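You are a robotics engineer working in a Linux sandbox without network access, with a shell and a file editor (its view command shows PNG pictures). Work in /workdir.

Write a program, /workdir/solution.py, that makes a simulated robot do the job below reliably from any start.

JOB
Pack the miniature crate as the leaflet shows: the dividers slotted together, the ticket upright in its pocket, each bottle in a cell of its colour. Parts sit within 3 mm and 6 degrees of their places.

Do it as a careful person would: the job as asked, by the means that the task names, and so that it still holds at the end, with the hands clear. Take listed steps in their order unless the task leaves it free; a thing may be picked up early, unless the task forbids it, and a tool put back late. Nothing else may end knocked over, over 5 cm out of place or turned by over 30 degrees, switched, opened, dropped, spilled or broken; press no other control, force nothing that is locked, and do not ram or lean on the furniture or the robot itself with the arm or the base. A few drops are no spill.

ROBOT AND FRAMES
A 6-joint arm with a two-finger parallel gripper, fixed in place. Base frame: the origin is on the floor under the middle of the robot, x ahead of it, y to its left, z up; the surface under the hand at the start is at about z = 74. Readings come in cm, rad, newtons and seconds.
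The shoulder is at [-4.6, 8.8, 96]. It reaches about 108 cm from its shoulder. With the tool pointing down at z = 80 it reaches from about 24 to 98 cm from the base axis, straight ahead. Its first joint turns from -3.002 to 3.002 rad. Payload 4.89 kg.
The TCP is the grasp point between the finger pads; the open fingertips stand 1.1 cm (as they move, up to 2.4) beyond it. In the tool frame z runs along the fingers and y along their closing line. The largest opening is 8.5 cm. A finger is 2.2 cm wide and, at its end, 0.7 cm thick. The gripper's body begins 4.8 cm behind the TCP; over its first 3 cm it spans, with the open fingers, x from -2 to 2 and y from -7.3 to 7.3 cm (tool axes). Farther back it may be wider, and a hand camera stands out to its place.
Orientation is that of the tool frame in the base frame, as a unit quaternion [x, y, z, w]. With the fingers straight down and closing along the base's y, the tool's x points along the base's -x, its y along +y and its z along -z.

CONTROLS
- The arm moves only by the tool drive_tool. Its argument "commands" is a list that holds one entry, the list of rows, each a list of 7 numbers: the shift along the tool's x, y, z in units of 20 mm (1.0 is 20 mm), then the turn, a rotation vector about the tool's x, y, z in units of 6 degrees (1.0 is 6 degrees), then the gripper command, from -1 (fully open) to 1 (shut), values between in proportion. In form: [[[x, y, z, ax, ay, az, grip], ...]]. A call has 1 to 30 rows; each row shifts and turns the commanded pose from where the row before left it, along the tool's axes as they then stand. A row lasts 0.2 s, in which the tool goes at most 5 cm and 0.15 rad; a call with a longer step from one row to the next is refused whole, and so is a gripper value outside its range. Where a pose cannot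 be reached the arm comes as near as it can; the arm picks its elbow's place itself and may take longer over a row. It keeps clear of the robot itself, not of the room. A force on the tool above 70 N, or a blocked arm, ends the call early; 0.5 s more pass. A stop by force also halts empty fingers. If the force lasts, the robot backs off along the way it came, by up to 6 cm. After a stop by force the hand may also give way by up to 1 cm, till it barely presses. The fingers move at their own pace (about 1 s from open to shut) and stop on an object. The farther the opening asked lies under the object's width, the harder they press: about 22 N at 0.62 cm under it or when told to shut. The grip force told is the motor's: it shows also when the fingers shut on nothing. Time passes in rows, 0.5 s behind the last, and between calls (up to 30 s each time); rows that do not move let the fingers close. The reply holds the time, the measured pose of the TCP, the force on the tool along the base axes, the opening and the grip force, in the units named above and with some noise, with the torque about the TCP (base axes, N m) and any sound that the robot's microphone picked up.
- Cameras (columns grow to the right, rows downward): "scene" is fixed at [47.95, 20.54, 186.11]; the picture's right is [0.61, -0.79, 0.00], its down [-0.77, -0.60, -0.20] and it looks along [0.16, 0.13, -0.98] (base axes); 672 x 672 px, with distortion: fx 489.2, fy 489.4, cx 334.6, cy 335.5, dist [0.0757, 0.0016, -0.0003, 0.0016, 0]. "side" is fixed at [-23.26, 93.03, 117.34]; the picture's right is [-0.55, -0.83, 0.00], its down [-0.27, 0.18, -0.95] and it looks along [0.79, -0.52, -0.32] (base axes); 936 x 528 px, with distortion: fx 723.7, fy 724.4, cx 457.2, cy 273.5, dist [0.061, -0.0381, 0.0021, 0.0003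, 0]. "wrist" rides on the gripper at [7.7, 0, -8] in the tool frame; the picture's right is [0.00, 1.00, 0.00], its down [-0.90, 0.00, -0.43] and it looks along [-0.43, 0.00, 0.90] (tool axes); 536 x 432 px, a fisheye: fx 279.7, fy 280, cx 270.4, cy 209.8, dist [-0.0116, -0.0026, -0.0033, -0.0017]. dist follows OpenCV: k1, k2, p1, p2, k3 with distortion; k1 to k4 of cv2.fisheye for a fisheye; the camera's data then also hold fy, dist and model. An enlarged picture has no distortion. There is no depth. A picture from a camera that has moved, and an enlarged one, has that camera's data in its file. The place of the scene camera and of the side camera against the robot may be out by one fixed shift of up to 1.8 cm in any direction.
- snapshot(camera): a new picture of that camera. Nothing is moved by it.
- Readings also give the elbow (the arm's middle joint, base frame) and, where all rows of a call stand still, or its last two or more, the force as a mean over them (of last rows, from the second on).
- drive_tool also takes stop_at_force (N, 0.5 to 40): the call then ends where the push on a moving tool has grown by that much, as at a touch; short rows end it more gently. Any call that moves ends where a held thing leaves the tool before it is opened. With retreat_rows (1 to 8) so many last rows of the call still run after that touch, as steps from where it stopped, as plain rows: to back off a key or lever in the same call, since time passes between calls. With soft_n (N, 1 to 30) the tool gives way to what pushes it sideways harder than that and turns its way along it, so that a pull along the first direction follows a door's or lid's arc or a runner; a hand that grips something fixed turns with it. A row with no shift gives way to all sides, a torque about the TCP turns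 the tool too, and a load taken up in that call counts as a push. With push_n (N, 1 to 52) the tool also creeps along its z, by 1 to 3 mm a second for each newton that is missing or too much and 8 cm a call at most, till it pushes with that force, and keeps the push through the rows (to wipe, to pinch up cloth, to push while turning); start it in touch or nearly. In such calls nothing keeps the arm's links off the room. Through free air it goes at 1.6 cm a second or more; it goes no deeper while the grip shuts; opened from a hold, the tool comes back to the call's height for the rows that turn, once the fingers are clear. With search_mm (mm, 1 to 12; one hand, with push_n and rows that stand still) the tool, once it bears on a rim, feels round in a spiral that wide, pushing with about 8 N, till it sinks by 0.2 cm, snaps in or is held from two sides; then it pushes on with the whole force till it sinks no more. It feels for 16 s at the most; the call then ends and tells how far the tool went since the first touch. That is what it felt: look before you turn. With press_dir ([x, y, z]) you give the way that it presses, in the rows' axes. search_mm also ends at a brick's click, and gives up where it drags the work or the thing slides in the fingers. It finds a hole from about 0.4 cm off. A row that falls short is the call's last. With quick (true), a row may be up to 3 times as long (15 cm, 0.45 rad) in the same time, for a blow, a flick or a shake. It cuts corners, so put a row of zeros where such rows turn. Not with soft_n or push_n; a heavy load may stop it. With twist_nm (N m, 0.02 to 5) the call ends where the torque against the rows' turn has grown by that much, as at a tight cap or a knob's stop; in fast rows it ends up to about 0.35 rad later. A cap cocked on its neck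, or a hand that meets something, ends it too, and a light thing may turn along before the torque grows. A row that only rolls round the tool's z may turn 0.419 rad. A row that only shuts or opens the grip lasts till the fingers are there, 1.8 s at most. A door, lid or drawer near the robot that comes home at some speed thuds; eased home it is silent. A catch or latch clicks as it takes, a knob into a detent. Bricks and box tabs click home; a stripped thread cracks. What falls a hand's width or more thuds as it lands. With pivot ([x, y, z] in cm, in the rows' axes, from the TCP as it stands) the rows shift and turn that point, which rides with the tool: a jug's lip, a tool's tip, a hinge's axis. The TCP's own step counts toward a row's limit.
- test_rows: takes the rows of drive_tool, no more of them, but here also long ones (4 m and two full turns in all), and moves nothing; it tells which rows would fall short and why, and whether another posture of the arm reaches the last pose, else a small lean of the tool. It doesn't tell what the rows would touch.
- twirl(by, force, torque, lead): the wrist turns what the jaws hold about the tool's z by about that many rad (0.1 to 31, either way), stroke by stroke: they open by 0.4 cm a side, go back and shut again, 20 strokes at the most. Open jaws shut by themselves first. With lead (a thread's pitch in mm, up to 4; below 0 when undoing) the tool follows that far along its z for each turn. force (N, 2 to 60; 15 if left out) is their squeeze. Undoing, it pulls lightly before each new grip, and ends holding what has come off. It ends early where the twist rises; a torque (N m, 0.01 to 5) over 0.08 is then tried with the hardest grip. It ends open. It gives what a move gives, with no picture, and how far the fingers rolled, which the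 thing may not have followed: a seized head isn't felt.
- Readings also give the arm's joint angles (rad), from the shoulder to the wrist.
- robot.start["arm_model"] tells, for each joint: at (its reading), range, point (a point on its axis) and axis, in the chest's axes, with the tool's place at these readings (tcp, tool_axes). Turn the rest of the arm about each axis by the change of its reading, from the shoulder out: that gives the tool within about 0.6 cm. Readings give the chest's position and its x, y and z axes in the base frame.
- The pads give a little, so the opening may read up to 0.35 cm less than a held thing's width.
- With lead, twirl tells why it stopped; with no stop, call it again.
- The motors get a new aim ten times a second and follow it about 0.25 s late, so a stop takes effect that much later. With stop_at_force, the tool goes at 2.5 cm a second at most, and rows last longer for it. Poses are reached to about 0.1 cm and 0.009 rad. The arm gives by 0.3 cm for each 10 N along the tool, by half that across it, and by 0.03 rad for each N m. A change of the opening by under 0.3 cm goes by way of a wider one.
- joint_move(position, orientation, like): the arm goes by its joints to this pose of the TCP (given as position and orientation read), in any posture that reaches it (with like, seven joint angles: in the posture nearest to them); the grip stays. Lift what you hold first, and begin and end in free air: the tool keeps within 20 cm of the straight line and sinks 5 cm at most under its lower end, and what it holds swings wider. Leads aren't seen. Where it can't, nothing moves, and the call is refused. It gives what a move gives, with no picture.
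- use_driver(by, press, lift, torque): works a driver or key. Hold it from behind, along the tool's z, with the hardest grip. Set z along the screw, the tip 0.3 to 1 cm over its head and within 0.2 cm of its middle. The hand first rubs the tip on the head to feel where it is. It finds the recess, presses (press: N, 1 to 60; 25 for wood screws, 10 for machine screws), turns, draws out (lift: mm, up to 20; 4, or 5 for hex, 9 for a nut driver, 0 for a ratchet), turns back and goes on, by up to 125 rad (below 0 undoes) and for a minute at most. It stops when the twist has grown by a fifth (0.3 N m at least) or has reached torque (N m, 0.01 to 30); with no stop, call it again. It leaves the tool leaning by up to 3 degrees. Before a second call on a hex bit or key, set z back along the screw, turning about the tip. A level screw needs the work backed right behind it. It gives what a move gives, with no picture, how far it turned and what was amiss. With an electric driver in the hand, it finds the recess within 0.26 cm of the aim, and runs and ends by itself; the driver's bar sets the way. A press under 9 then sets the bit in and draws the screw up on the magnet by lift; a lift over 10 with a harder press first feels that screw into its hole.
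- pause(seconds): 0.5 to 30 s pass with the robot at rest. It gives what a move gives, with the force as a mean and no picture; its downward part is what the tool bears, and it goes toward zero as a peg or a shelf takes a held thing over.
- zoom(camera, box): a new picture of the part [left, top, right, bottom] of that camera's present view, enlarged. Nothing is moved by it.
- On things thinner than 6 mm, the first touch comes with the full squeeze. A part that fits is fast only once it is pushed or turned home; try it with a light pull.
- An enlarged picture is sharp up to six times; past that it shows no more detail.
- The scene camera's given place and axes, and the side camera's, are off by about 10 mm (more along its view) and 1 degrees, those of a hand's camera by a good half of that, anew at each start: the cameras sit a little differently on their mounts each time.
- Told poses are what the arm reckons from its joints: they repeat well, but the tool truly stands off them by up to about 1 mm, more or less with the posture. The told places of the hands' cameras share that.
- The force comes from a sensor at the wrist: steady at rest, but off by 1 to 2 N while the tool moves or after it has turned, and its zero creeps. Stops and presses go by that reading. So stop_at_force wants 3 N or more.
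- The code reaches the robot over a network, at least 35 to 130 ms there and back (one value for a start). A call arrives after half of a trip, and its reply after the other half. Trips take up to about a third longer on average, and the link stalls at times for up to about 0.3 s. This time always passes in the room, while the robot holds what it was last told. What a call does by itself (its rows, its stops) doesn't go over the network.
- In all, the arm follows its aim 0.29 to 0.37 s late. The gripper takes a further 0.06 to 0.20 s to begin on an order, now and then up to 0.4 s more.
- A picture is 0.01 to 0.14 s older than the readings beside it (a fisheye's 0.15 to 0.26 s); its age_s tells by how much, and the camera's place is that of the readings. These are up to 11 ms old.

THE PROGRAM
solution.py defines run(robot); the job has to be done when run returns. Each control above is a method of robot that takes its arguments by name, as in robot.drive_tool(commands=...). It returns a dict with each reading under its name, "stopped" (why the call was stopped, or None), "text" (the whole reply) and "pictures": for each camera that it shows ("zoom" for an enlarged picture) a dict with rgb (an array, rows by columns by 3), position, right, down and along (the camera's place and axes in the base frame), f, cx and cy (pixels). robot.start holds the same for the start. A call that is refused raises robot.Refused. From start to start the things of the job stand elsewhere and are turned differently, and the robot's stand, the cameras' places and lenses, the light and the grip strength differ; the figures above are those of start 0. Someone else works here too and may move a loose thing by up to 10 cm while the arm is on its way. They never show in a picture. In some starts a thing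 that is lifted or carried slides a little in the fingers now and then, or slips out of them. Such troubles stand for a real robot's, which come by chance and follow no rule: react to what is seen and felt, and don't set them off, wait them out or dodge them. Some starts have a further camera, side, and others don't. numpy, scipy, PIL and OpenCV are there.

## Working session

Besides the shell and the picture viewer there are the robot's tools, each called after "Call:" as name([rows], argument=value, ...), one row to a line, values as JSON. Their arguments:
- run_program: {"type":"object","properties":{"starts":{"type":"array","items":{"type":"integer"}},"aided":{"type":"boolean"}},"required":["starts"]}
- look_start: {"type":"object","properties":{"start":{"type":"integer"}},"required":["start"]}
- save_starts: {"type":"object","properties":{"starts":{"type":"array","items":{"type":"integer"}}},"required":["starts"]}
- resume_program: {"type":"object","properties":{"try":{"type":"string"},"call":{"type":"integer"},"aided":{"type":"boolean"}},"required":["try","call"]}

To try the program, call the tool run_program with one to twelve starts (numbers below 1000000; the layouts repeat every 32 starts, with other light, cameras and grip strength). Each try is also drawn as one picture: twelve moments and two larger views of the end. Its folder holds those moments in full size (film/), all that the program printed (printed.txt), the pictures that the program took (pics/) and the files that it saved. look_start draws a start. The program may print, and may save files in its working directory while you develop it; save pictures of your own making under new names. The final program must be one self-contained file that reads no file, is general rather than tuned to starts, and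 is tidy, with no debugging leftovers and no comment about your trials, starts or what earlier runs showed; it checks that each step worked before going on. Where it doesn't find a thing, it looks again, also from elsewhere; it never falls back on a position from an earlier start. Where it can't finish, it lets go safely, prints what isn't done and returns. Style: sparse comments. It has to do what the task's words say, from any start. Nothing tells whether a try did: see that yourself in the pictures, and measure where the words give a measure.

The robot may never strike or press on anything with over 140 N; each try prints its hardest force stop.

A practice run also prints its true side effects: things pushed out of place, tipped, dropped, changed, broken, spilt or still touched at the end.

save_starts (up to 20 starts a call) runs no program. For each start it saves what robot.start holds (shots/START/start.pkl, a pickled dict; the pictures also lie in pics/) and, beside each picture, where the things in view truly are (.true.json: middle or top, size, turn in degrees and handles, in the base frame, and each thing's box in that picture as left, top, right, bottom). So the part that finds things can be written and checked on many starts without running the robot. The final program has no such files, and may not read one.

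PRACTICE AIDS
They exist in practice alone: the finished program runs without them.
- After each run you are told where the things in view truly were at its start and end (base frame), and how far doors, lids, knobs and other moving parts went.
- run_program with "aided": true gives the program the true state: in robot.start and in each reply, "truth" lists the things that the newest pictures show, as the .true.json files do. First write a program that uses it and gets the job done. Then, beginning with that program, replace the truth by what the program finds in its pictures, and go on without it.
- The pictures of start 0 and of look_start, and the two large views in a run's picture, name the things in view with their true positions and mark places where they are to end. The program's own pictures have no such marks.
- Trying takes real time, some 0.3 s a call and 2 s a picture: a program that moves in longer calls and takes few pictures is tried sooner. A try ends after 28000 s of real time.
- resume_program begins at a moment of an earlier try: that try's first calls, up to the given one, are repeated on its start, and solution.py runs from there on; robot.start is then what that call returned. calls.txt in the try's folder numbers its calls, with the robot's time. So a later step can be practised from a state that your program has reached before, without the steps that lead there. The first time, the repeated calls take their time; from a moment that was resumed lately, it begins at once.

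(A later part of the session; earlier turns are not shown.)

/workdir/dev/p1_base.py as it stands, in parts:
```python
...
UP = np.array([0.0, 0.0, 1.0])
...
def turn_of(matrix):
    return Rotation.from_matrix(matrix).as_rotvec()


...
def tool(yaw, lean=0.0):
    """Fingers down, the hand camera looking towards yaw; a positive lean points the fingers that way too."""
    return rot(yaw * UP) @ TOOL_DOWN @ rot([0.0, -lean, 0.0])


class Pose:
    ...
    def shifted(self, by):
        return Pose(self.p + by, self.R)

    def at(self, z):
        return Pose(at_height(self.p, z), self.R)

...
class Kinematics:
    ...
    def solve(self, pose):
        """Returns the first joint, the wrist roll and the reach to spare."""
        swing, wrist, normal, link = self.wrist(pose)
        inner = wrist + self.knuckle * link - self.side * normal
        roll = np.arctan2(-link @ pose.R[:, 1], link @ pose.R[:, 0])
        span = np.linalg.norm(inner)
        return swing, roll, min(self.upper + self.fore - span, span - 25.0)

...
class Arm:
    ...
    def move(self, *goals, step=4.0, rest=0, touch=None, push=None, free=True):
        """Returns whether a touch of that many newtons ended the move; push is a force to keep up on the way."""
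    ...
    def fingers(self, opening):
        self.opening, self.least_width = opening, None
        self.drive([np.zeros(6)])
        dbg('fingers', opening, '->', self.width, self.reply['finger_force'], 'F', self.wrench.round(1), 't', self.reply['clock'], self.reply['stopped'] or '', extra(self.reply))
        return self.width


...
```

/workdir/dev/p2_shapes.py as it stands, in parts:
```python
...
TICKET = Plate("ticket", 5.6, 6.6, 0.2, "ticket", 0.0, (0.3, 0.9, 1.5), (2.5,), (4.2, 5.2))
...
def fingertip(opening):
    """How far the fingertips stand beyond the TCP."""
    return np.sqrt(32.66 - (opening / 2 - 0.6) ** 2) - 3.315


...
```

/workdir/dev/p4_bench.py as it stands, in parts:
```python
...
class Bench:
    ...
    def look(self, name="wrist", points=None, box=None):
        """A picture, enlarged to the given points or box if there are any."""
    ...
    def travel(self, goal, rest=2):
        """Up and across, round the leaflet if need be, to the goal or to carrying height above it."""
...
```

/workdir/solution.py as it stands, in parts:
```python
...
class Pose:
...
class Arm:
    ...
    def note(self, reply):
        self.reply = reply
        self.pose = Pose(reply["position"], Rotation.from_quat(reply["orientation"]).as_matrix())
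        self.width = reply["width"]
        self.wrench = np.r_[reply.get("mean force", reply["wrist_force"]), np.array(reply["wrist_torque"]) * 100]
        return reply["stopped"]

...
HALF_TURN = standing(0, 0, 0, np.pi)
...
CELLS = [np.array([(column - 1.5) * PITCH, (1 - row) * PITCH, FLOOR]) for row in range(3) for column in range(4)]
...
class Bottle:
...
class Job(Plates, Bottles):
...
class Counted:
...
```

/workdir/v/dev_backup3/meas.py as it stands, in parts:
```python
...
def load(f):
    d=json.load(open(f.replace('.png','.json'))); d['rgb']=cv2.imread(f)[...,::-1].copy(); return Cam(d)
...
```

View /workdir/v/a.png

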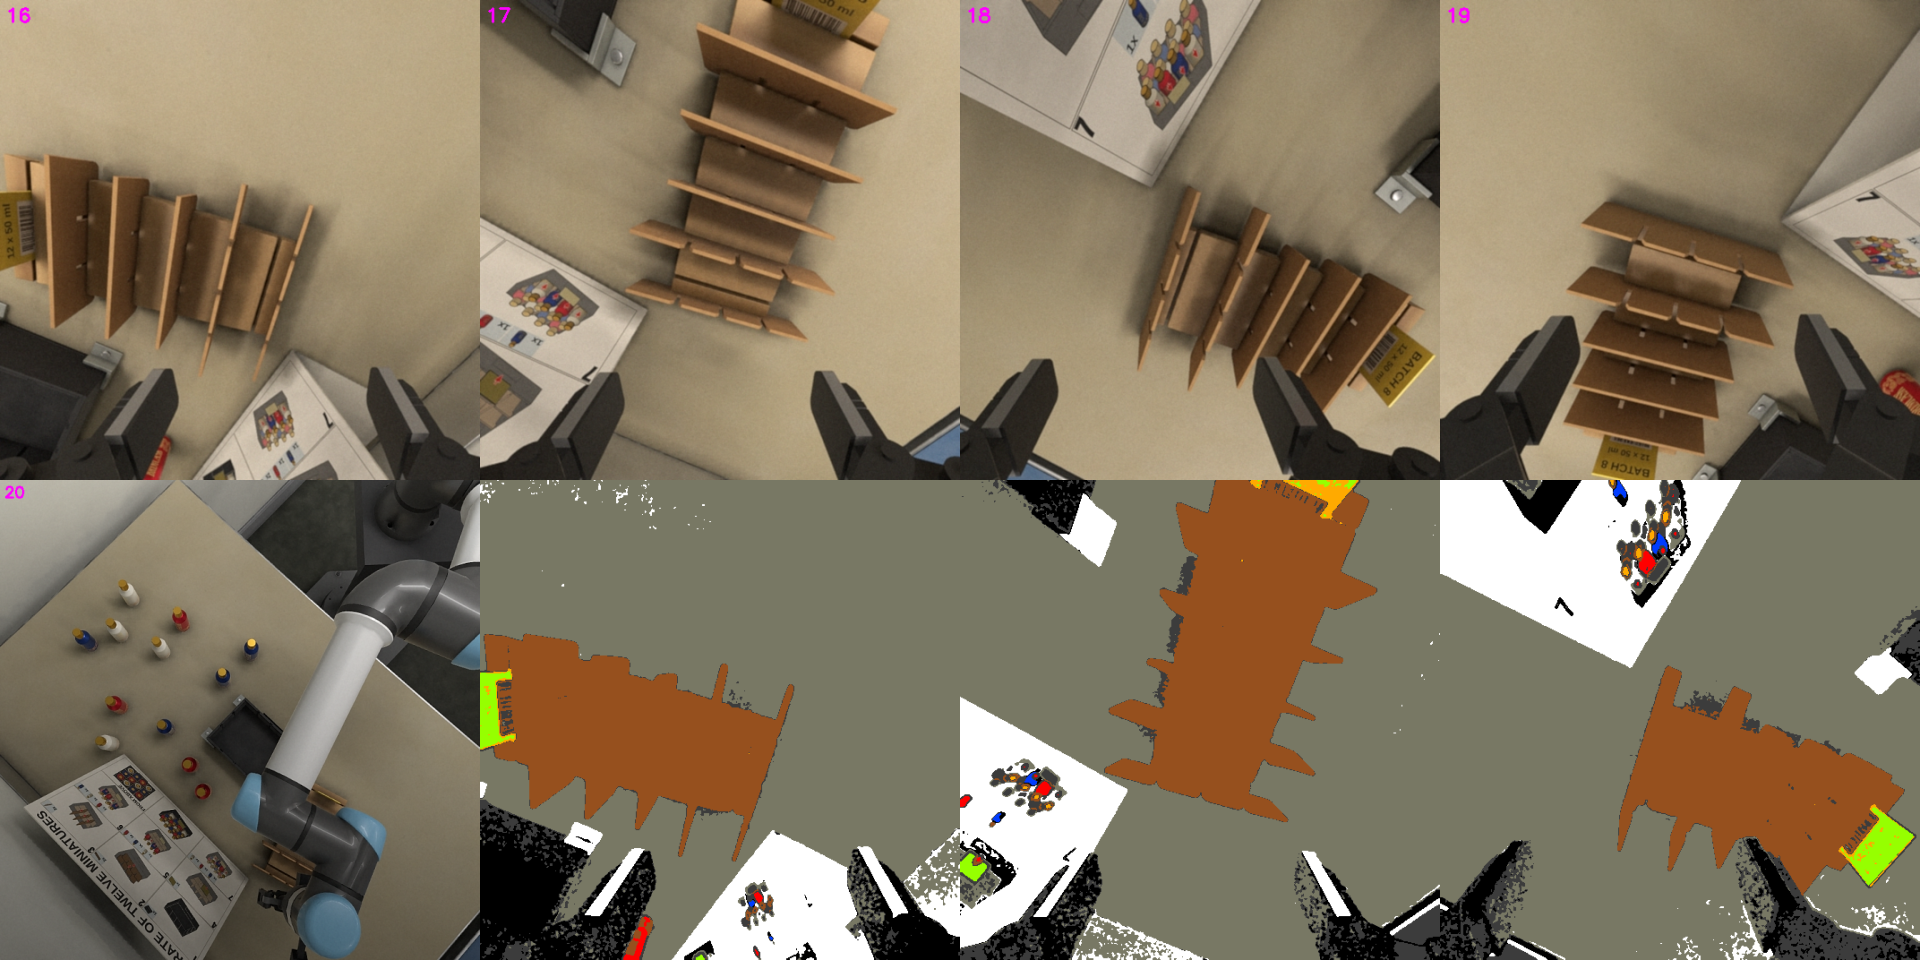

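```bash
cd /workdir/runs; grep -n "" 016_start3/log.txt | sed -n '/NOTE found/,$p' | grep -v "pic \|route\|bottles seen\|rack refit\|ways\|hook plan" | cut -c1-190 | grep -v "w 8.5" | head -40
```

```text
388:NOTE found ticket [ 0.2 -6.3  2.3] slope 0.0 roll 0.0
389:    truth batch ticket [28.3, 61.8, 76.3] off [-0.14 -0.06  0.01] yaw -16.0 tilt 90
413:NOTE pinch; ledge [21.9 -5.   6.5] [-7.4  0.   6.5]
415:move [28.44 61.85 86.4 ] miss [-0.03  0.06  0.02] [ 0.004 -0.    -0.001] F [ 0.2 -0.1  0.3  0.   4.  -1. ] w 8.48 0.1 t 345.2   
416:move [28.44 61.85 79.11] miss [ 0.   -0.01 -0.04] [-0.004  0.001 -0.001] F [ 0.4  0.1  0.2 -1.   7.   1. ] w 7.49 0.0 t 348.0   
417:move [28.44 61.85 77.31] miss [0.02 0.01 0.39] [ 0.     0.    -0.001] F [-0.3 -0.6  1.4 -5.  -4.  -2. ] w 7.52 0.9 t 351.2 stopped in row 12: the force on the tool changed by as much as 
418:move [28.44 61.85 77.94] miss [ 0.03 -0.02 -0.05] [-0.004  0.001 -0.001] F [-0.2  0.1 -1.  -1.  -3.  -2. ] w 7.49 0.1 t 352.4   
419:fingers 0 -> 0.0 7.8 F [ -1.   -3.   14.7  -7.  -10.    0. ] t 358.1   HELD batch ticket [ 0.15 -0.37  2.45] tilt 90 z [76.2, 76.4]
420:fingers 7.5 -> 7.55 0.1 F [-0.5  0.  -0.1 -2.  -5.  -2. ] t 360.9  
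421:MISHAP the fingers missed the fallen ticket call 213
440:find_plate 23.8 [28.32, 61.22, 76.66, 2.86, 0.02, 1.59] [ 0.02 -0.37 -0.02 -0.02 -0.    0.02] 0.92 316
442:NOTE found ticket [ 0.3 -6.7  2.3] slope -0.0 roll 0.0
443:    truth batch ticket [28.2, 61.2, 76.3] off [-0.1   0.01  0.01] yaw -16.0 tilt 90
467:NOTE pinch; ledge [21.9 -4.6  6.5] [-7.4  0.   6.5]
470:move [28.31 61.2  79.11] miss [ 0.01  0.03 -0.04] [-0.002 -0.003  0.003] F [ 0.   0.2 -0.4 -5.  -1.   0. ] w 7.52 0.2 t 393.5   
471:move [28.31 61.2  77.31] miss [-0.01  0.04  0.37] [-0.004 -0.004 -0.007] F [-0.2 -1.   1.3  9.  -2.  -1. ] w 7.52 0.0 t 396.7 stopped in row 12: the force on the tool changed by as much 
472:move [28.31 61.2  77.92] miss [-0.    0.04 -0.03] [ 0.003  0.001 -0.007] F [ 0.   0.  -0.7 -1.   0.  -2. ] w 7.52 0.0 t 397.8   
473:fingers 0 -> 0.0 16.9 F [-0.2  0.4 11.6 -2.  -4.  -1. ] t 400.1   HELD batch ticket [ 0.11 -1.08  2.43] tilt 90 z [76.2, 76.4]
474:fingers 7.5 -> 7.49 0.1 F [-0.4 -0.3  0.1  4.  -6.  -2. ] t 402.8  
475:MISHAP the fingers missed the fallen ticket call 228
477:move [27.   61.17 93.  ] miss [ 0.02 -0.09 -0.07] [ 0.002  0.006 -0.008] F [ -1.1  -0.8  -0.3   6.  -16.   -2. ] w 8.48 0.1 t 405.4   
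481:move [28.33 59.89 93.  ] miss [-0.03 -0.01 -0.02] [ 0.    -0.003  0.003] F [ -5.8  -1.7   2.   23.  -95.   -2. ] w 8.48 0.1 t 409.6   
485:move [29.6  61.22 93.  ] miss [-0.04 -0.01 -0.05] [ 0.     0.    -0.002] F [  -7.8   -2.7    2.9   43.  -126.    -2. ] w 8.48 0.1 t 413.6   
489:move [28.87 61.91 92.98] miss [ 0.05  0.06 -0.02] [ 0.004  0.001 -0.001] F [ -2.9  -1.6   0.7  25.  -48.   -1. ] w 8.48 0.0 t 418.6   
490:move [28.27 62.49 93.  ] miss [ 0.06  0.03 -0.05] [ 0.     0.    -0.005] F [ 3.5  0.7 -2.1 -9.  55.  -1. ] w 8.48 0.1 t 423.1   
494:find_plate 24.3 [28.11, 60.29, 76.7, -0.27, -0.01, 1.54] [-0.02 -0.42  0.01  0.02 -0.   -0.01] 0.93 311
496:NOTE found ticket [ 0.3 -7.   2.3] slope -0.0 roll 0.01
497:    truth batch ticket [28.0, 60.2, 76.3] off [-0.08 -0.07  0.02] yaw -16.0 tilt 90
521:NOTE pinch; ledge [21.9 -4.   6.5] [-7.4  0.   6.5]
523:move [28.1  60.27 86.42] miss [-0.04 -0.01 -0.02] [-0.    -0.003  0.   ] F [-0.2 -0.7 -0.2 10.  -3.   0. ] w 8.48 0.1 t 432.2   
524:move [28.1  60.27 79.1 ] miss [ 0.01 -0.02  0.02] [-0.    -0.003  0.   ] F [-0.4 -0.   0.1  6.  -7.  -1. ] w 7.49 0.1 t 434.9   
525:move [28.1  60.27 77.3 ] miss [0.03 0.02 0.4 ] [-0.004 -0.003  0.   ] F [ 0.3 -0.8  1.1  4.   7.   1. ] w 7.52 0.5 t 438.5 stopped in row 13: the force on the tool changed by as much as 
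526:move [28.1  60.27 77.94] miss [-0.05 -0.05 -0.04] [0.004 0.002 0.   ] F [ 0.5 -0.3 -0.8  6.   8.  -1. ] w 7.49 0.0 t 439.6   
527:fingers 0 -> 2.72 8.7 F [ 0.1  1.5  9.9  2.   5.  -2. ] t 441.3   HELD batch ticket [ 0.05 -1.17  2.44] tilt 90 z [76.2, 76.4]
528:fingers 7.5 -> 7.52 0.0 F [ 0.4 -0.2 -0.5  6.  12.  -1. ] t 444.1  
529:MISHAP the fingers missed the fallen ticket call 243
548:find_plate 23.6 [27.93, 59.41, 76.72, 2.88, 0.02, 1.62] [ 0.02 -0.47 -0.08 -0.06 -0.01  0.02] 0.92 315
550:NOTE found ticket [ 0.3 -7.9  2.3] slope 0.0 roll 0.0
551:    truth batch ticket [27.8, 59.3, 76.3] off [-0.09 -0.02  0.05] yaw -15.0 tilt 90
575:NOTE pinch; ledge [21.8 -3.9  6.5] [-7.4  0.   6.5]
```

```bash
cd /workdir/runs; grep -n "" 016_start9/log.txt | sed -n '/NOTE found/,$p' | grep -v "pic \|route\|bottles seen\|rack refit\|ways\|hook plan" | cut -c1-190 | grep -v "w 8.5" | head -24
```

```text
384:NOTE found ticket [ -1.6 -13.7   1.4] slope -23.0 roll 0.0
385:    truth batch ticket [17.2, 52.6, 75.4] off [-0.06 -0.01  0.02] yaw -25.0 tilt 113
387:NOTE shove steep False [-0.2 -4.   0. ]
390:move [16.67 51.37 79.65] miss [0.07 0.01 0.03] [ 0.002  0.004 -0.003] F [ -0.6   1.5  -1.1 -16.   -2.   -4. ] w 0.0 19.5 t 336.5    HELD batch ticket [-1.32  0.11  4.27] tilt 113 z [74.0
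391:move [16.67 51.37 76.55] miss [ 0.04 -0.05  1.15] [0.001 0.003 0.006] F [-0.5  0.1  0.4 -5.  -5.   0. ] w 0.0 16.5 t 339.1 stopped in row 10: the force on the tool changed by as much as 
392:move [16.5  47.37 77.7 ] miss [ 0.03  0.03 -1.31] [-0.001 -0.003  0.006] F [-0.7  3.3  5.2  0.  -3.  -1. ] w 0.0 18.4 t 342.4    HELD batch ticket [-4.98  1.64  1.  ] tilt 113 z [74.0, 7
393:move [16.53 47.4  80.39] miss [-0.04 -0.06 -0.25] [-0. -0. -0.] F [-0.1  0.1 -0.7 -2.  -2.  -1. ] w 0.0 19.5 t 344.2    HELD batch ticket [-5.04  1.63  4.75] tilt 113 z [74.0, 76.7]
395:move [15.78 48.8  93.  ] miss [-0.03 -0.05 -0.09] [ 0.004 -0.    -0.004] F [ -1.3   1.6  -2.3 -18.  -12.   -7. ] w 8.47 0.1 t 348.1   
399:move [16.88 47.33 93.  ] miss [ 0.02  0.   -0.04] [-0.002 -0.001  0.003] F [ -0.7  -0.   -0.   -4.  -12.   -1. ] w 8.47 0.0 t 352.2   
403:move [18.35 48.43 93.  ] miss [ 0.03  0.07 -0.01] [-0.006 -0.002  0.002] F [ 0.  -1.3  0.6 19.  -2.   3. ] w 8.47 0.0 t 356.4   
407:move [17.76 49.25 93.  ] miss [-0.05 -0.07 -0.01] [ 0.001  0.001 -0.005] F [-0.7  0.6 -1.4 -7.  -7.  -3. ] w 8.47 0.0 t 361.2   
408:move [17.25 49.9  93.  ] miss [ 0.03 -0.03  0.03] [-0.    -0.003 -0.004] F [ -2.    3.4  -3.6 -39.  -17.  -12. ] w 8.47 0.1 t 365.7   
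412:find_plate 19.6 [17.37, 52.66, 75.66, 2.7, -0.01, 1.26] [ 0.08 -0.17 -0.18 -0.1  -0.   -0.01] 0.91 306
414:NOTE found ticket [ -1.6 -13.7   1.4] slope -23.0 roll -0.0
415:    truth batch ticket [17.2, 52.6, 75.4] off [-0.04  0.01 -0.04] yaw -25.0 tilt 113
417:NOTE shove steep False [-0.2 -4.   0. ]
419:move [16.65 51.34 86.38] miss [ 0.01 -0.01  0.01] [-0.002 -0.004 -0.004] F [-0.6  0.   0.1 -1.  -8.   1. ] w 8.47 0.1 t 372.4   
420:move [16.65 51.34 79.71] miss [ 0.01 -0.   -0.01] [-0.003  0.001 -0.002] F [-0.3 -0.1 -0.1  2.  -3.   0. ] w 0.0 21.5 t 375.5    HELD batch ticket [-1.37  0.04  4.3 ] tilt 113 z [74.0, 7
421:move [16.65 51.34 76.61] miss [-0.01 -0.    1.1 ] [-0.003  0.001 -0.002] F [-0.4  0.1  0.5 -8.  -2.  -1. ] w 0.0 17.1 t 378.3 stopped in row 11: the force on the tool changed by as much 
422:move [16.46 47.35 77.71] miss [-0.03 -0.02 -1.33] [-0.003  0.001 -0.002] F [ -0.5  -0.6   5.  -14.    6.   -1. ] w 0.0 21.5 t 381.3    HELD batch ticket [-5.1   1.54  0.98] tilt 113 z [7
423:move [16.43 47.33 80.38] miss [-0.03 -0.01 -0.3 ] [-0.  0. -0.] F [-0.3 -0.2 -1.3  2.  -3.  -3. ] w 0.0 21.5 t 383.2    HELD batch ticket [-5.12  1.51  4.68] tilt 113 z [74.0, 76.7]
442:find_plate 19.9 [17.37, 52.65, 75.63, 2.71, -0.01, 1.27] [ 0.08 -0.15 -0.17 -0.11 -0.01 -0.02] 0.93 314
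444:NOTE found ticket [ -1.6 -13.7   1.4] slope -24.0 roll 0.0
445:    truth batch ticket [17.2, 52.6, 75.4] off [-0.05  0.02 -0.04] yaw -25.0 tilt 113
```

```bash
cd /workdir/dev; cat > mkr.py <<'E'
"""mkr.py RUN START META X.py...: an experiment that restores the job's state from a picture's meta; resume at that picture's call"""
import sys,pickle,base64,os,numpy as np,glob
run,start,n=map(int,sys.argv[1:4])
m=pickle.load(open(f'/workdir/runs/{run:03d}_start{start}/meta_{n:03d}.pkl','rb'))
s=pickle.load(open(f'/workdir/shots/{start}/start.pkl','rb'))
tables={}
errors={}
for f in sorted(glob.glob(f'/workdir/runs/{run:03d}_start{start}/meta_*.pkl'))[:n]:
    k=pickle.load(open(f,'rb')); tables[k['name']]=k['table']; errors[k['name']]=k['error']
for p in s['pictures'].values(): p['rgb']=p['rgb'].shape
def plain(x):
    if isinstance(x,dict): return {k:plain(v) for k,v in x.items()}
    if isinstance(x,(list,tuple)): return [plain(v) for v in x]
    if isinstance(x,(np.ndarray,np.generic)): return x.tolist()
    return x
m.pop('truth'); m.pop('pic'); s.pop('text',None); s.pop('truth',None)
src=''.join(open(f'/workdir/dev/{f}.py').read() for f in ('p1_base','p2_shapes','p3_vision','p4_bench','p5_job','p6_job'))
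src+=f'''

STATE = {plain((s,m,tables,errors))!r}
def restored(robot):
    s, m, tables, errors = STATE
    now = robot.start
    robot = Counted(robot)
    for p in s['pictures'].values(): p['rgb'] = np.zeros(p['rgb'], np.uint8)
    robot.start = s
    robot.calls = m['call']
    job = Job(robot)
    P = lambda p: None if p is None else Pose(*p)
    job.table = {{k: np.array(v) for k, v in tables.items()}}; job.error = {{k: np.array(v) for k, v in errors.items()}}
    job.crate, job.rack, job.leaflet = P(m['crate']), P(m['rack']), P(m['leaflet'])
    job.front = job.crate if job.crate.R[:, 1] @ job.crate.p > 0 else job.crate * HALF_TURN
    for part, (place, pose) in zip(job.parts, m['parts']): part.place, part.pose = place, P(pose)
    job.bottles = [Bottle(c, P(p)) for c, p in m['bottles']]
    job.packed = {{k: Bottle(c, Pose(job.crate(CELLS[k]))) for k, c in m['packed'].items()}}
    job.arm.note(now if 'position' in now else robot.pause(seconds=0.5)); job.arm.aim = job.arm.pose; job.arm.opening = min(8.5, job.arm.width)
    job.truth = None
    return job
'''
src+=''.join('\n\n'+open(a).read() for a in sys.argv[4:])
open('/workdir/solution.py','w').write(src); compile(src,'s','exec'); print('resume at call',m['call'])
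E
grep -n "pic " ../runs/016_start3/log.txt | sed -n '38,50p'; sed -n 200,215p ../runs/016_start3/calls.txt | cut -c1-150
```

```text
293:  pic 38 wrist short divider hover call 158
303:  pic 39 wrist short divider check call 164
350:  pic 40 wrist short divider placed call 189
357:  pic 41 wrist ticket hover call 191
370:  pic 42 wrist fallen call 200
374:  pic 43 wrist fallen call 202
378:  pic 44 wrist fallen call 204
383:  pic 45 wrist fallen call 207
424:  pic 46 wrist fallen call 215
428:  pic 47 wrist fallen call 217
432:  pic 48 wrist fallen call 219
437:  pic 49 wrist fallen call 222
478:  pic 50 wrist fallen call 230
200 317.9 s zoom
201 321.9 s drive_tool
202 322.0 s zoom
203 326.1 s drive_tool
204 326.1 s zoom
205 331.0 s drive_tool
206 335.6 s drive_tool
207 335.6 s zoom
208 345.2 s drive_tool
209 348.0 s drive_tool
210 351.2 s drive_tool
211 352.4 s drive_tool
212 358.1 s drive_tool
213 360.9 s drive_tool
214 363.4 s drive_tool
215 363.5 s zoom
```

```bash
cd /workdir/dev; cat > x_pinch.py <<'E'
def ticket_truth(job):
    t = job.robot.last.get('truth'); t = t.get('things') if isinstance(t, dict) else t
    return [x for x in t if 'ticket' in x['name']][0]

def run(robot):
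    job = restored(robot); arm = job.arm
    job.look()
    plate = TICKET
    for squeeze, press, across in [(0.25, 0.03, 6.6), (0.25, 0.10, 6.6), (0.15, 0.10, 6.6), (0.4, 0.10, 6.6), (0.25, 0.2, 6.6), (0.25, 0.1, 5.6), (0.25, -1, 6.6), (0.6, 0.1, 6.6)]:
        t = ticket_truth(job)
        c = np.array(t['centre']); yaw = np.radians(t['yaw']) + (np.pi / 2 if across < 6 else 0)
        R = min((tool(yaw + k * np.pi) for k in (0, 1)), key=lambda R: abs(job.kin.solve(Pose(c, R))[1]))
        opening = across + 0.9
        grasp = Pose(c + (fingertip(across) - 0.1) * UP, R)
        arm.opening = opening
        if np.linalg.norm(turn_of(arm.aim.R.T @ R)) > 0.3: job.travel(grasp, rest=0)
        arm.move(grasp.shifted(1.2 * UP), step=1.5, rest=3)
        arm.move(grasp.shifted(-0.6 * UP), step=0.15, touch=6)
        if press >= 0:
            arm.move(arm.aim.shifted((fingertip(across) - fingertip(opening) - press) * UP), rest=1, free=False)
            arm.fingers(across - squeeze)
        else:
            arm.opening = across - squeeze
            arm.move(arm.aim, rest=5, push=3)
        w, f, F = arm.width, arm.reply['finger_force'], arm.wrench[2]
        z = arm.aim.p[2]
        arm.move(arm.aim.shifted(1.5 * UP), step=0.4, rest=2, free=False)
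        job.look()
        t2 = ticket_truth(job)
        print(squeeze, press, across, 'w', w, f, 'Fz', F, 'then', arm.width, arm.reply['finger_force'], 'moved', (np.array(t2['centre']) - c).round(1), t2['tilt'])
        arm.move(arm.aim.at(z + 0.05), step=0.3, rest=1, free=False)
        arm.fingers(opening)
        arm.move(arm.aim.shifted(2 * UP), step=1.0, rest=1)
        job.look()
E
python3 mkr.py 16 3 45 x_pinch.py
```

```text
resume at call 207
```

Call:
resume_program(try="016_start3", call=207, aided=true)

```text
start 3: the program crashed; ended at 363 s after 17 calls; force stops 0; side effects: none; picture: runs/017_start3/film.png
truly, at the start (base frame, cm): long divider middle [31.4, 73.6, 77.6], turned -16.0 degrees; long divider middle [32.5, 77.4, 77.6], turned -16.0 degrees; short divider middle [28.1, 62.0, 77.6], turned -16.0 degrees; short divider middle [29.2, 65.9, 77.6], turned -16.0 degrees; short divider middle [30.3, 69.7, 77.6], turned -16.0 degrees; batch ticket middle [27.1, 58.3, 77.9], turned -16.0 degrees; round red miniature middle [75.2, 52.8, 78.9], turned -24.0 degrees; round blue miniature middle [69.7, 61.6, 78.9], turned -65.0 degrees; round white miniature middle [89.7, 34.7, 78.9], turned 139.0 degrees; round red miniature middle [39.3, 45.2, 78.9], turned -92.0 degrees; round blue miniature middle [94.0, 40.2, 78.9], turned 21.0 degrees; round white miniature middle [65.3, 37.8, 78.9], turned 61.0 degrees; round red miniature middle [54.6, 33.8, 78.9], turned -74.0 degrees; round blue miniature middle [85.0, 31.5, 78.9], turned -123.0 degrees; round white miniature middle [82.8, 50.2, 78.9], turned -103.0 degrees; round red miniature middle [72.7, 40.2, 78.9], turned -2.0 degrees
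truly, at the end (base frame, cm): long divider middle [53.5, 50.5, 77.4], turned -45.0 degrees; long divider middle [56.3, 53.4, 77.4], turned -45.0 degrees; short divider middle [52.0, 54.9, 77.4], turned 45.0 degrees; short divider middle [57.8, 49.1, 77.4], turned 45.0 degrees; short divider middle [54.9, 52.0, 77.4], turned 45.0 degrees; batch ticket middle [28.2, 61.1, 76.3], turned -16.0 degrees; round red miniature middle [75.2, 52.8, 78.9], turned -24.0 degrees; round blue miniature middle [69.7, 61.6, 78.9], turned -65.0 degrees; round white miniature middle [89.7, 34.7, 78.9], turned 139.0 degrees; round red miniature middle [39.3, 45.2, 78.9], turned -92.0 degrees; round blue miniature middle [94.0, 40.2, 78.9], turned 21.0 degrees; round white miniature middle [65.3, 37.8, 78.9], turned 61.0 degrees; round red miniature middle [54.6, 33.8, 78.9], turned -74.0 degrees; round blue miniature middle [85.0, 31.5, 78.9], turned -123.0 degrees; round white miniature middle [82.8, 50.2, 78.9], turned -103.0 degrees; round red miniature middle [72.7, 40.2, 78.9], turned -2.0 degrees
0.25 0.03 6.6 w 6.37 0.1 Fz 3.74 then 6.37 0.0 moved [-0.1 -0.6  0. ] 90
Traceback (most recent call last):
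  File "solution.py", line 1810, in run
    arm.move(arm.aim.shifted(1.5 * UP), step=0.4, rest=2, free=False)
    ~~~~~~~~^^^^^^^^^^^^^^^^^^^^^^^^^^^^^^^^^^^^^^^^^^^^^^^^^^^^^^^^^
  File "solution.py", line 233, in move
    raise Mishap(stopped or "the arm fell short")
<run_path>.Mishap: stopped in row 4: the held thing left the tool; the commanded pose is now the measured one
```

```bash
cd /workdir/dev; python3 - <<'E'
s=open('x_pinch.py').read()
s=s.replace("""        arm.move(arm.aim.shifted(1.5 * UP), step=0.4, rest=2, free=False)
""","""        job.look(); t1 = ticket_truth(job)
        try: arm.move(arm.aim.shifted(1.5 * UP), step=0.4, rest=2, free=False)
        except Mishap: print('  left')
""").replace("'moved',","'closing', (np.array(t1['centre']) - c).round(1), 'moved',").replace("[(0.25, 0.03, 6.6), (0.25, 0.10, 6.6)","[(0.05, 0.1, 6.6), (0.25, 0.10, 6.6)")
open('x_pinch.py','w').write(s)
E
python3 mkr.py 16 3 45 x_pinch.py
```

```text
resume at call 207
```

Call:
resume_program(try="016_start3", call=207, aided=true)

```text
start 3: the program ran to its end; ended at 463 s after 91 calls; force stops 0; side effects: none; picture: runs/018_start3/film.png
truly, at the start (base frame, cm): long divider middle [31.4, 73.6, 77.6], turned -16.0 degrees; long divider middle [32.5, 77.4, 77.6], turned -16.0 degrees; short divider middle [28.1, 62.0, 77.6], turned -16.0 degrees; short divider middle [29.2, 65.9, 77.6], turned -16.0 degrees; short divider middle [30.3, 69.7, 77.6], turned -16.0 degrees; batch ticket middle [27.1, 58.3, 77.9], turned -16.0 degrees; round red miniature middle [75.2, 52.8, 78.9], turned -24.0 degrees; round blue miniature middle [69.7, 61.6, 78.9], turned -65.0 degrees; round white miniature middle [89.7, 34.7, 78.9], turned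 139.0 degrees; round red miniature middle [39.3, 45.2, 78.9], turned -92.0 degrees; round blue miniature middle [94.0, 40.2, 78.9], turned 21.0 degrees; round white miniature middle [65.3, 37.8, 78.9], turned 61.0 degrees; round red miniature middle [54.6, 33.8, 78.9], turned -74.0 degrees; round blue miniature middle [85.0, 31.5, 78.9], turned -123.0 degrees; round white miniature middle [82.8, 50.2, 78.9], turned -103.0 degrees; round red miniature middle [72.7, 40.2, 78.9], turned -2.0 degrees
truly, at the end (base frame, cm): long divider middle [53.5, 50.5, 77.4], turned -45.0 degrees; long divider middle [56.3, 53.4, 77.4], turned -45.0 degrees; short divider middle [52.0, 54.9, 77.4], turned 45.0 degrees; short divider middle [57.8, 49.1, 77.4], turned 45.0 degrees; short divider middle [54.9, 52.0, 77.4], turned 45.0 degrees; batch ticket middle [28.2, 60.9, 76.3], turned -16.0 degrees; round red miniature middle [75.2, 52.8, 78.9], turned -24.0 degrees; round blue miniature middle [69.7, 61.6, 78.9], turned -65.0 degrees; round white miniature middle [89.7, 34.7, 78.9], turned 139.0 degrees; round red miniature middle [39.3, 45.2, 78.9], turned -92.0 degrees; round blue miniature middle [94.0, 40.2, 78.9], turned 21.0 degrees; round white miniature middle [65.3, 37.8, 78.9], turned 61.0 degrees; round red miniature middle [54.6, 33.8, 78.9], turned -74.0 degrees; round blue miniature middle [85.0, 31.5, 78.9], turned -123.0 degrees; round white miniature middle [82.8, 50.2, 78.9], turned -103.0 degrees; round red miniature middle [72.7, 40.2, 78.9], turned -2.0 degrees
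0.05 0.1 6.6 w 6.66 0.7 Fz 2.07 then 6.59 0.1 closing [0. 0. 0.] moved [0. 0. 0.] 90
0.25 0.1 6.6 w 6.37 0.3 Fz 4.11 then 6.34 0.1 closing [ 0.  -0.1  0. ] moved [ 0.  -0.1  0. ] 90
0.15 0.1 6.6 w 6.53 2.7 Fz 2.56 then 6.43 0.1 closing [0. 0. 0.] moved [0. 0. 0.] 90
  left
0.4 0.1 6.6 w 6.37 6.0 Fz 5.01 then 6.27 0.0 closing [0.1 0.  0. ] moved [ 0.  -0.1  0. ] 90
  left
0.25 0.2 6.6 w 6.53 4.1 Fz 5.13 then 6.37 0.0 closing [0. 0. 0.] moved [ 0.  -0.1  0. ] 90
0.25 0.1 5.6 w 5.57 5.6 Fz 3.02 then 5.57 4.8 closing [0. 0. 0.] moved [0.  0.  1.3] 90
  left
0.25 -1 6.6 w 6.46 3.5 Fz 4.91 then 6.34 0.0 closing [0. 0. 0.] moved [ 0.  -0.1  0. ] 90
  left
0.6 0.1 6.6 w 6.14 3.6 Fz 5.76 then 7.55 0.3 closing [0. 0. 0.] moved [ 0.  -0.2  0. ] 90
```

```bash
cd /workdir/dev; python3 - <<'E'
import re
s=open('x_pinch.py').read()
s=re.sub(r"in \[\(0.05.*\]:", "in [(0.25, 0.0, 5.6), (0.25, 0.05, 5.6), (0.45, 0.0, 5.6), (0.45, 0.1, 5.6), (0.7, 0.05, 5.6), (0.3, -1, 5.6), (0.25, 0.2, 5.6), (0.15, 0.1, 5.6), (5.6, 0.1, 5.6)]:", s)
open('x_pinch.py','w').write(s)
E
python3 mkr.py 16 3 45 x_pinch.py
```

```text
resume at call 207
```

Call:
resume_program(try="016_start3", call=207, aided=true)

```text
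start 3: the program ran to its end; ended at 471 s after 100 calls; force stops 0; side effects: none; picture: runs/019_start3/film.png
truly, at the start (base frame, cm): long divider middle [31.4, 73.6, 77.6], turned -16.0 degrees; long divider middle [32.5, 77.4, 77.6], turned -16.0 degrees; short divider middle [28.1, 62.0, 77.6], turned -16.0 degrees; short divider middle [29.2, 65.9, 77.6], turned -16.0 degrees; short divider middle [30.3, 69.7, 77.6], turned -16.0 degrees; batch ticket middle [27.1, 58.3, 77.9], turned -16.0 degrees; round red miniature middle [75.2, 52.8, 78.9], turned -24.0 degrees; round blue miniature middle [69.7, 61.6, 78.9], turned -65.0 degrees; round white miniature middle [89.7, 34.7, 78.9], turned 139.0 degrees; round red miniature middle [39.3, 45.2, 78.9], turned -92.0 degrees; round blue miniature middle [94.0, 40.2, 78.9], turned 21.0 degrees; round white miniature middle [65.3, 37.8, 78.9], turned 61.0 degrees; round red miniature middle [54.6, 33.8, 78.9], turned -74.0 degrees; round blue miniature middle [85.0, 31.5, 78.9], turned -123.0 degrees; round white miniature middle [82.8, 50.2, 78.9], turned -103.0 degrees; round red miniature middle [72.7, 40.2, 78.9], turned -2.0 degrees
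truly, at the end (base frame, cm): long divider middle [53.5, 50.5, 77.4], turned -45.0 degrees; long divider middle [56.3, 53.4, 77.4], turned -45.0 degrees; short divider middle [52.0, 54.9, 77.4], turned 45.0 degrees; short divider middle [57.8, 49.1, 77.4], turned 45.0 degrees; short divider middle [54.9, 52.0, 77.4], turned 45.0 degrees; batch ticket middle [28.4, 61.7, 76.3], turned -16.0 degrees; round red miniature middle [75.2, 52.8, 78.9], turned -24.0 degrees; round blue miniature middle [69.7, 61.6, 78.9], turned -65.0 degrees; round white miniature middle [89.7, 34.7, 78.9], turned 139.0 degrees; round red miniature middle [39.3, 45.2, 78.9], turned -92.0 degrees; round blue miniature middle [94.0, 40.2, 78.9], turned 21.0 degrees; round white miniature middle [65.3, 37.8, 78.9], turned 61.0 degrees; round red miniature middle [54.6, 33.8, 78.9], turned -74.0 degrees; round blue miniature middle [85.0, 31.5, 78.9], turned -123.0 degrees; round white miniature middle [82.8, 50.2, 78.9], turned -103.0 degrees; round red miniature middle [72.7, 40.2, 78.9], turned -2.0 degrees
0.25 0.0 5.6 w 5.57 7.0 Fz 1.18 then 5.57 6.5 closing [0.  0.1 0. ] moved [0.  0.1 1.5] 90
0.25 0.05 5.6 w 5.57 6.7 Fz 1.79 then 5.57 7.0 closing [0.1 0.  0. ] moved [0.  0.  1.4] 90
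0.45 0.0 5.6 w 5.57 12.7 Fz 1.06 then 5.57 11.7 closing [ 0.1 -0.1  0. ] moved [0.  0.  1.4] 90
0.45 0.1 5.6 w 5.57 12.6 Fz 3.58 then 5.57 12.0 closing [0. 0. 0.] moved [0.  0.  1.3] 90
0.7 0.05 5.6 w 5.5 22.7 Fz 1.67 then 5.5 23.2 closing [0. 0. 0.] moved [ 0.  -0.1  1.4] 90
0.3 -1 5.6 w 5.57 6.5 Fz 3.39 then 5.57 6.8 closing [0.1 0.  0. ] moved [0.1 0.  1.4] 90
0.25 0.2 5.6 w 5.6 5.9 Fz 3.9 then 5.57 6.3 closing [0. 0. 0.] moved [0.  0.  1.3] 90
0.15 0.1 5.6 w 5.57 2.5 Fz 1.17 then 5.57 1.8 closing [ 0.1 -0.1  0. ] moved [ 0.  -0.1  1.3] 90
5.6 0.1 5.6 w 5.5 26.3 Fz 3.23 then 5.5 26.2 closing [0. 0. 0.] moved [0.  0.  1.3] 90
```

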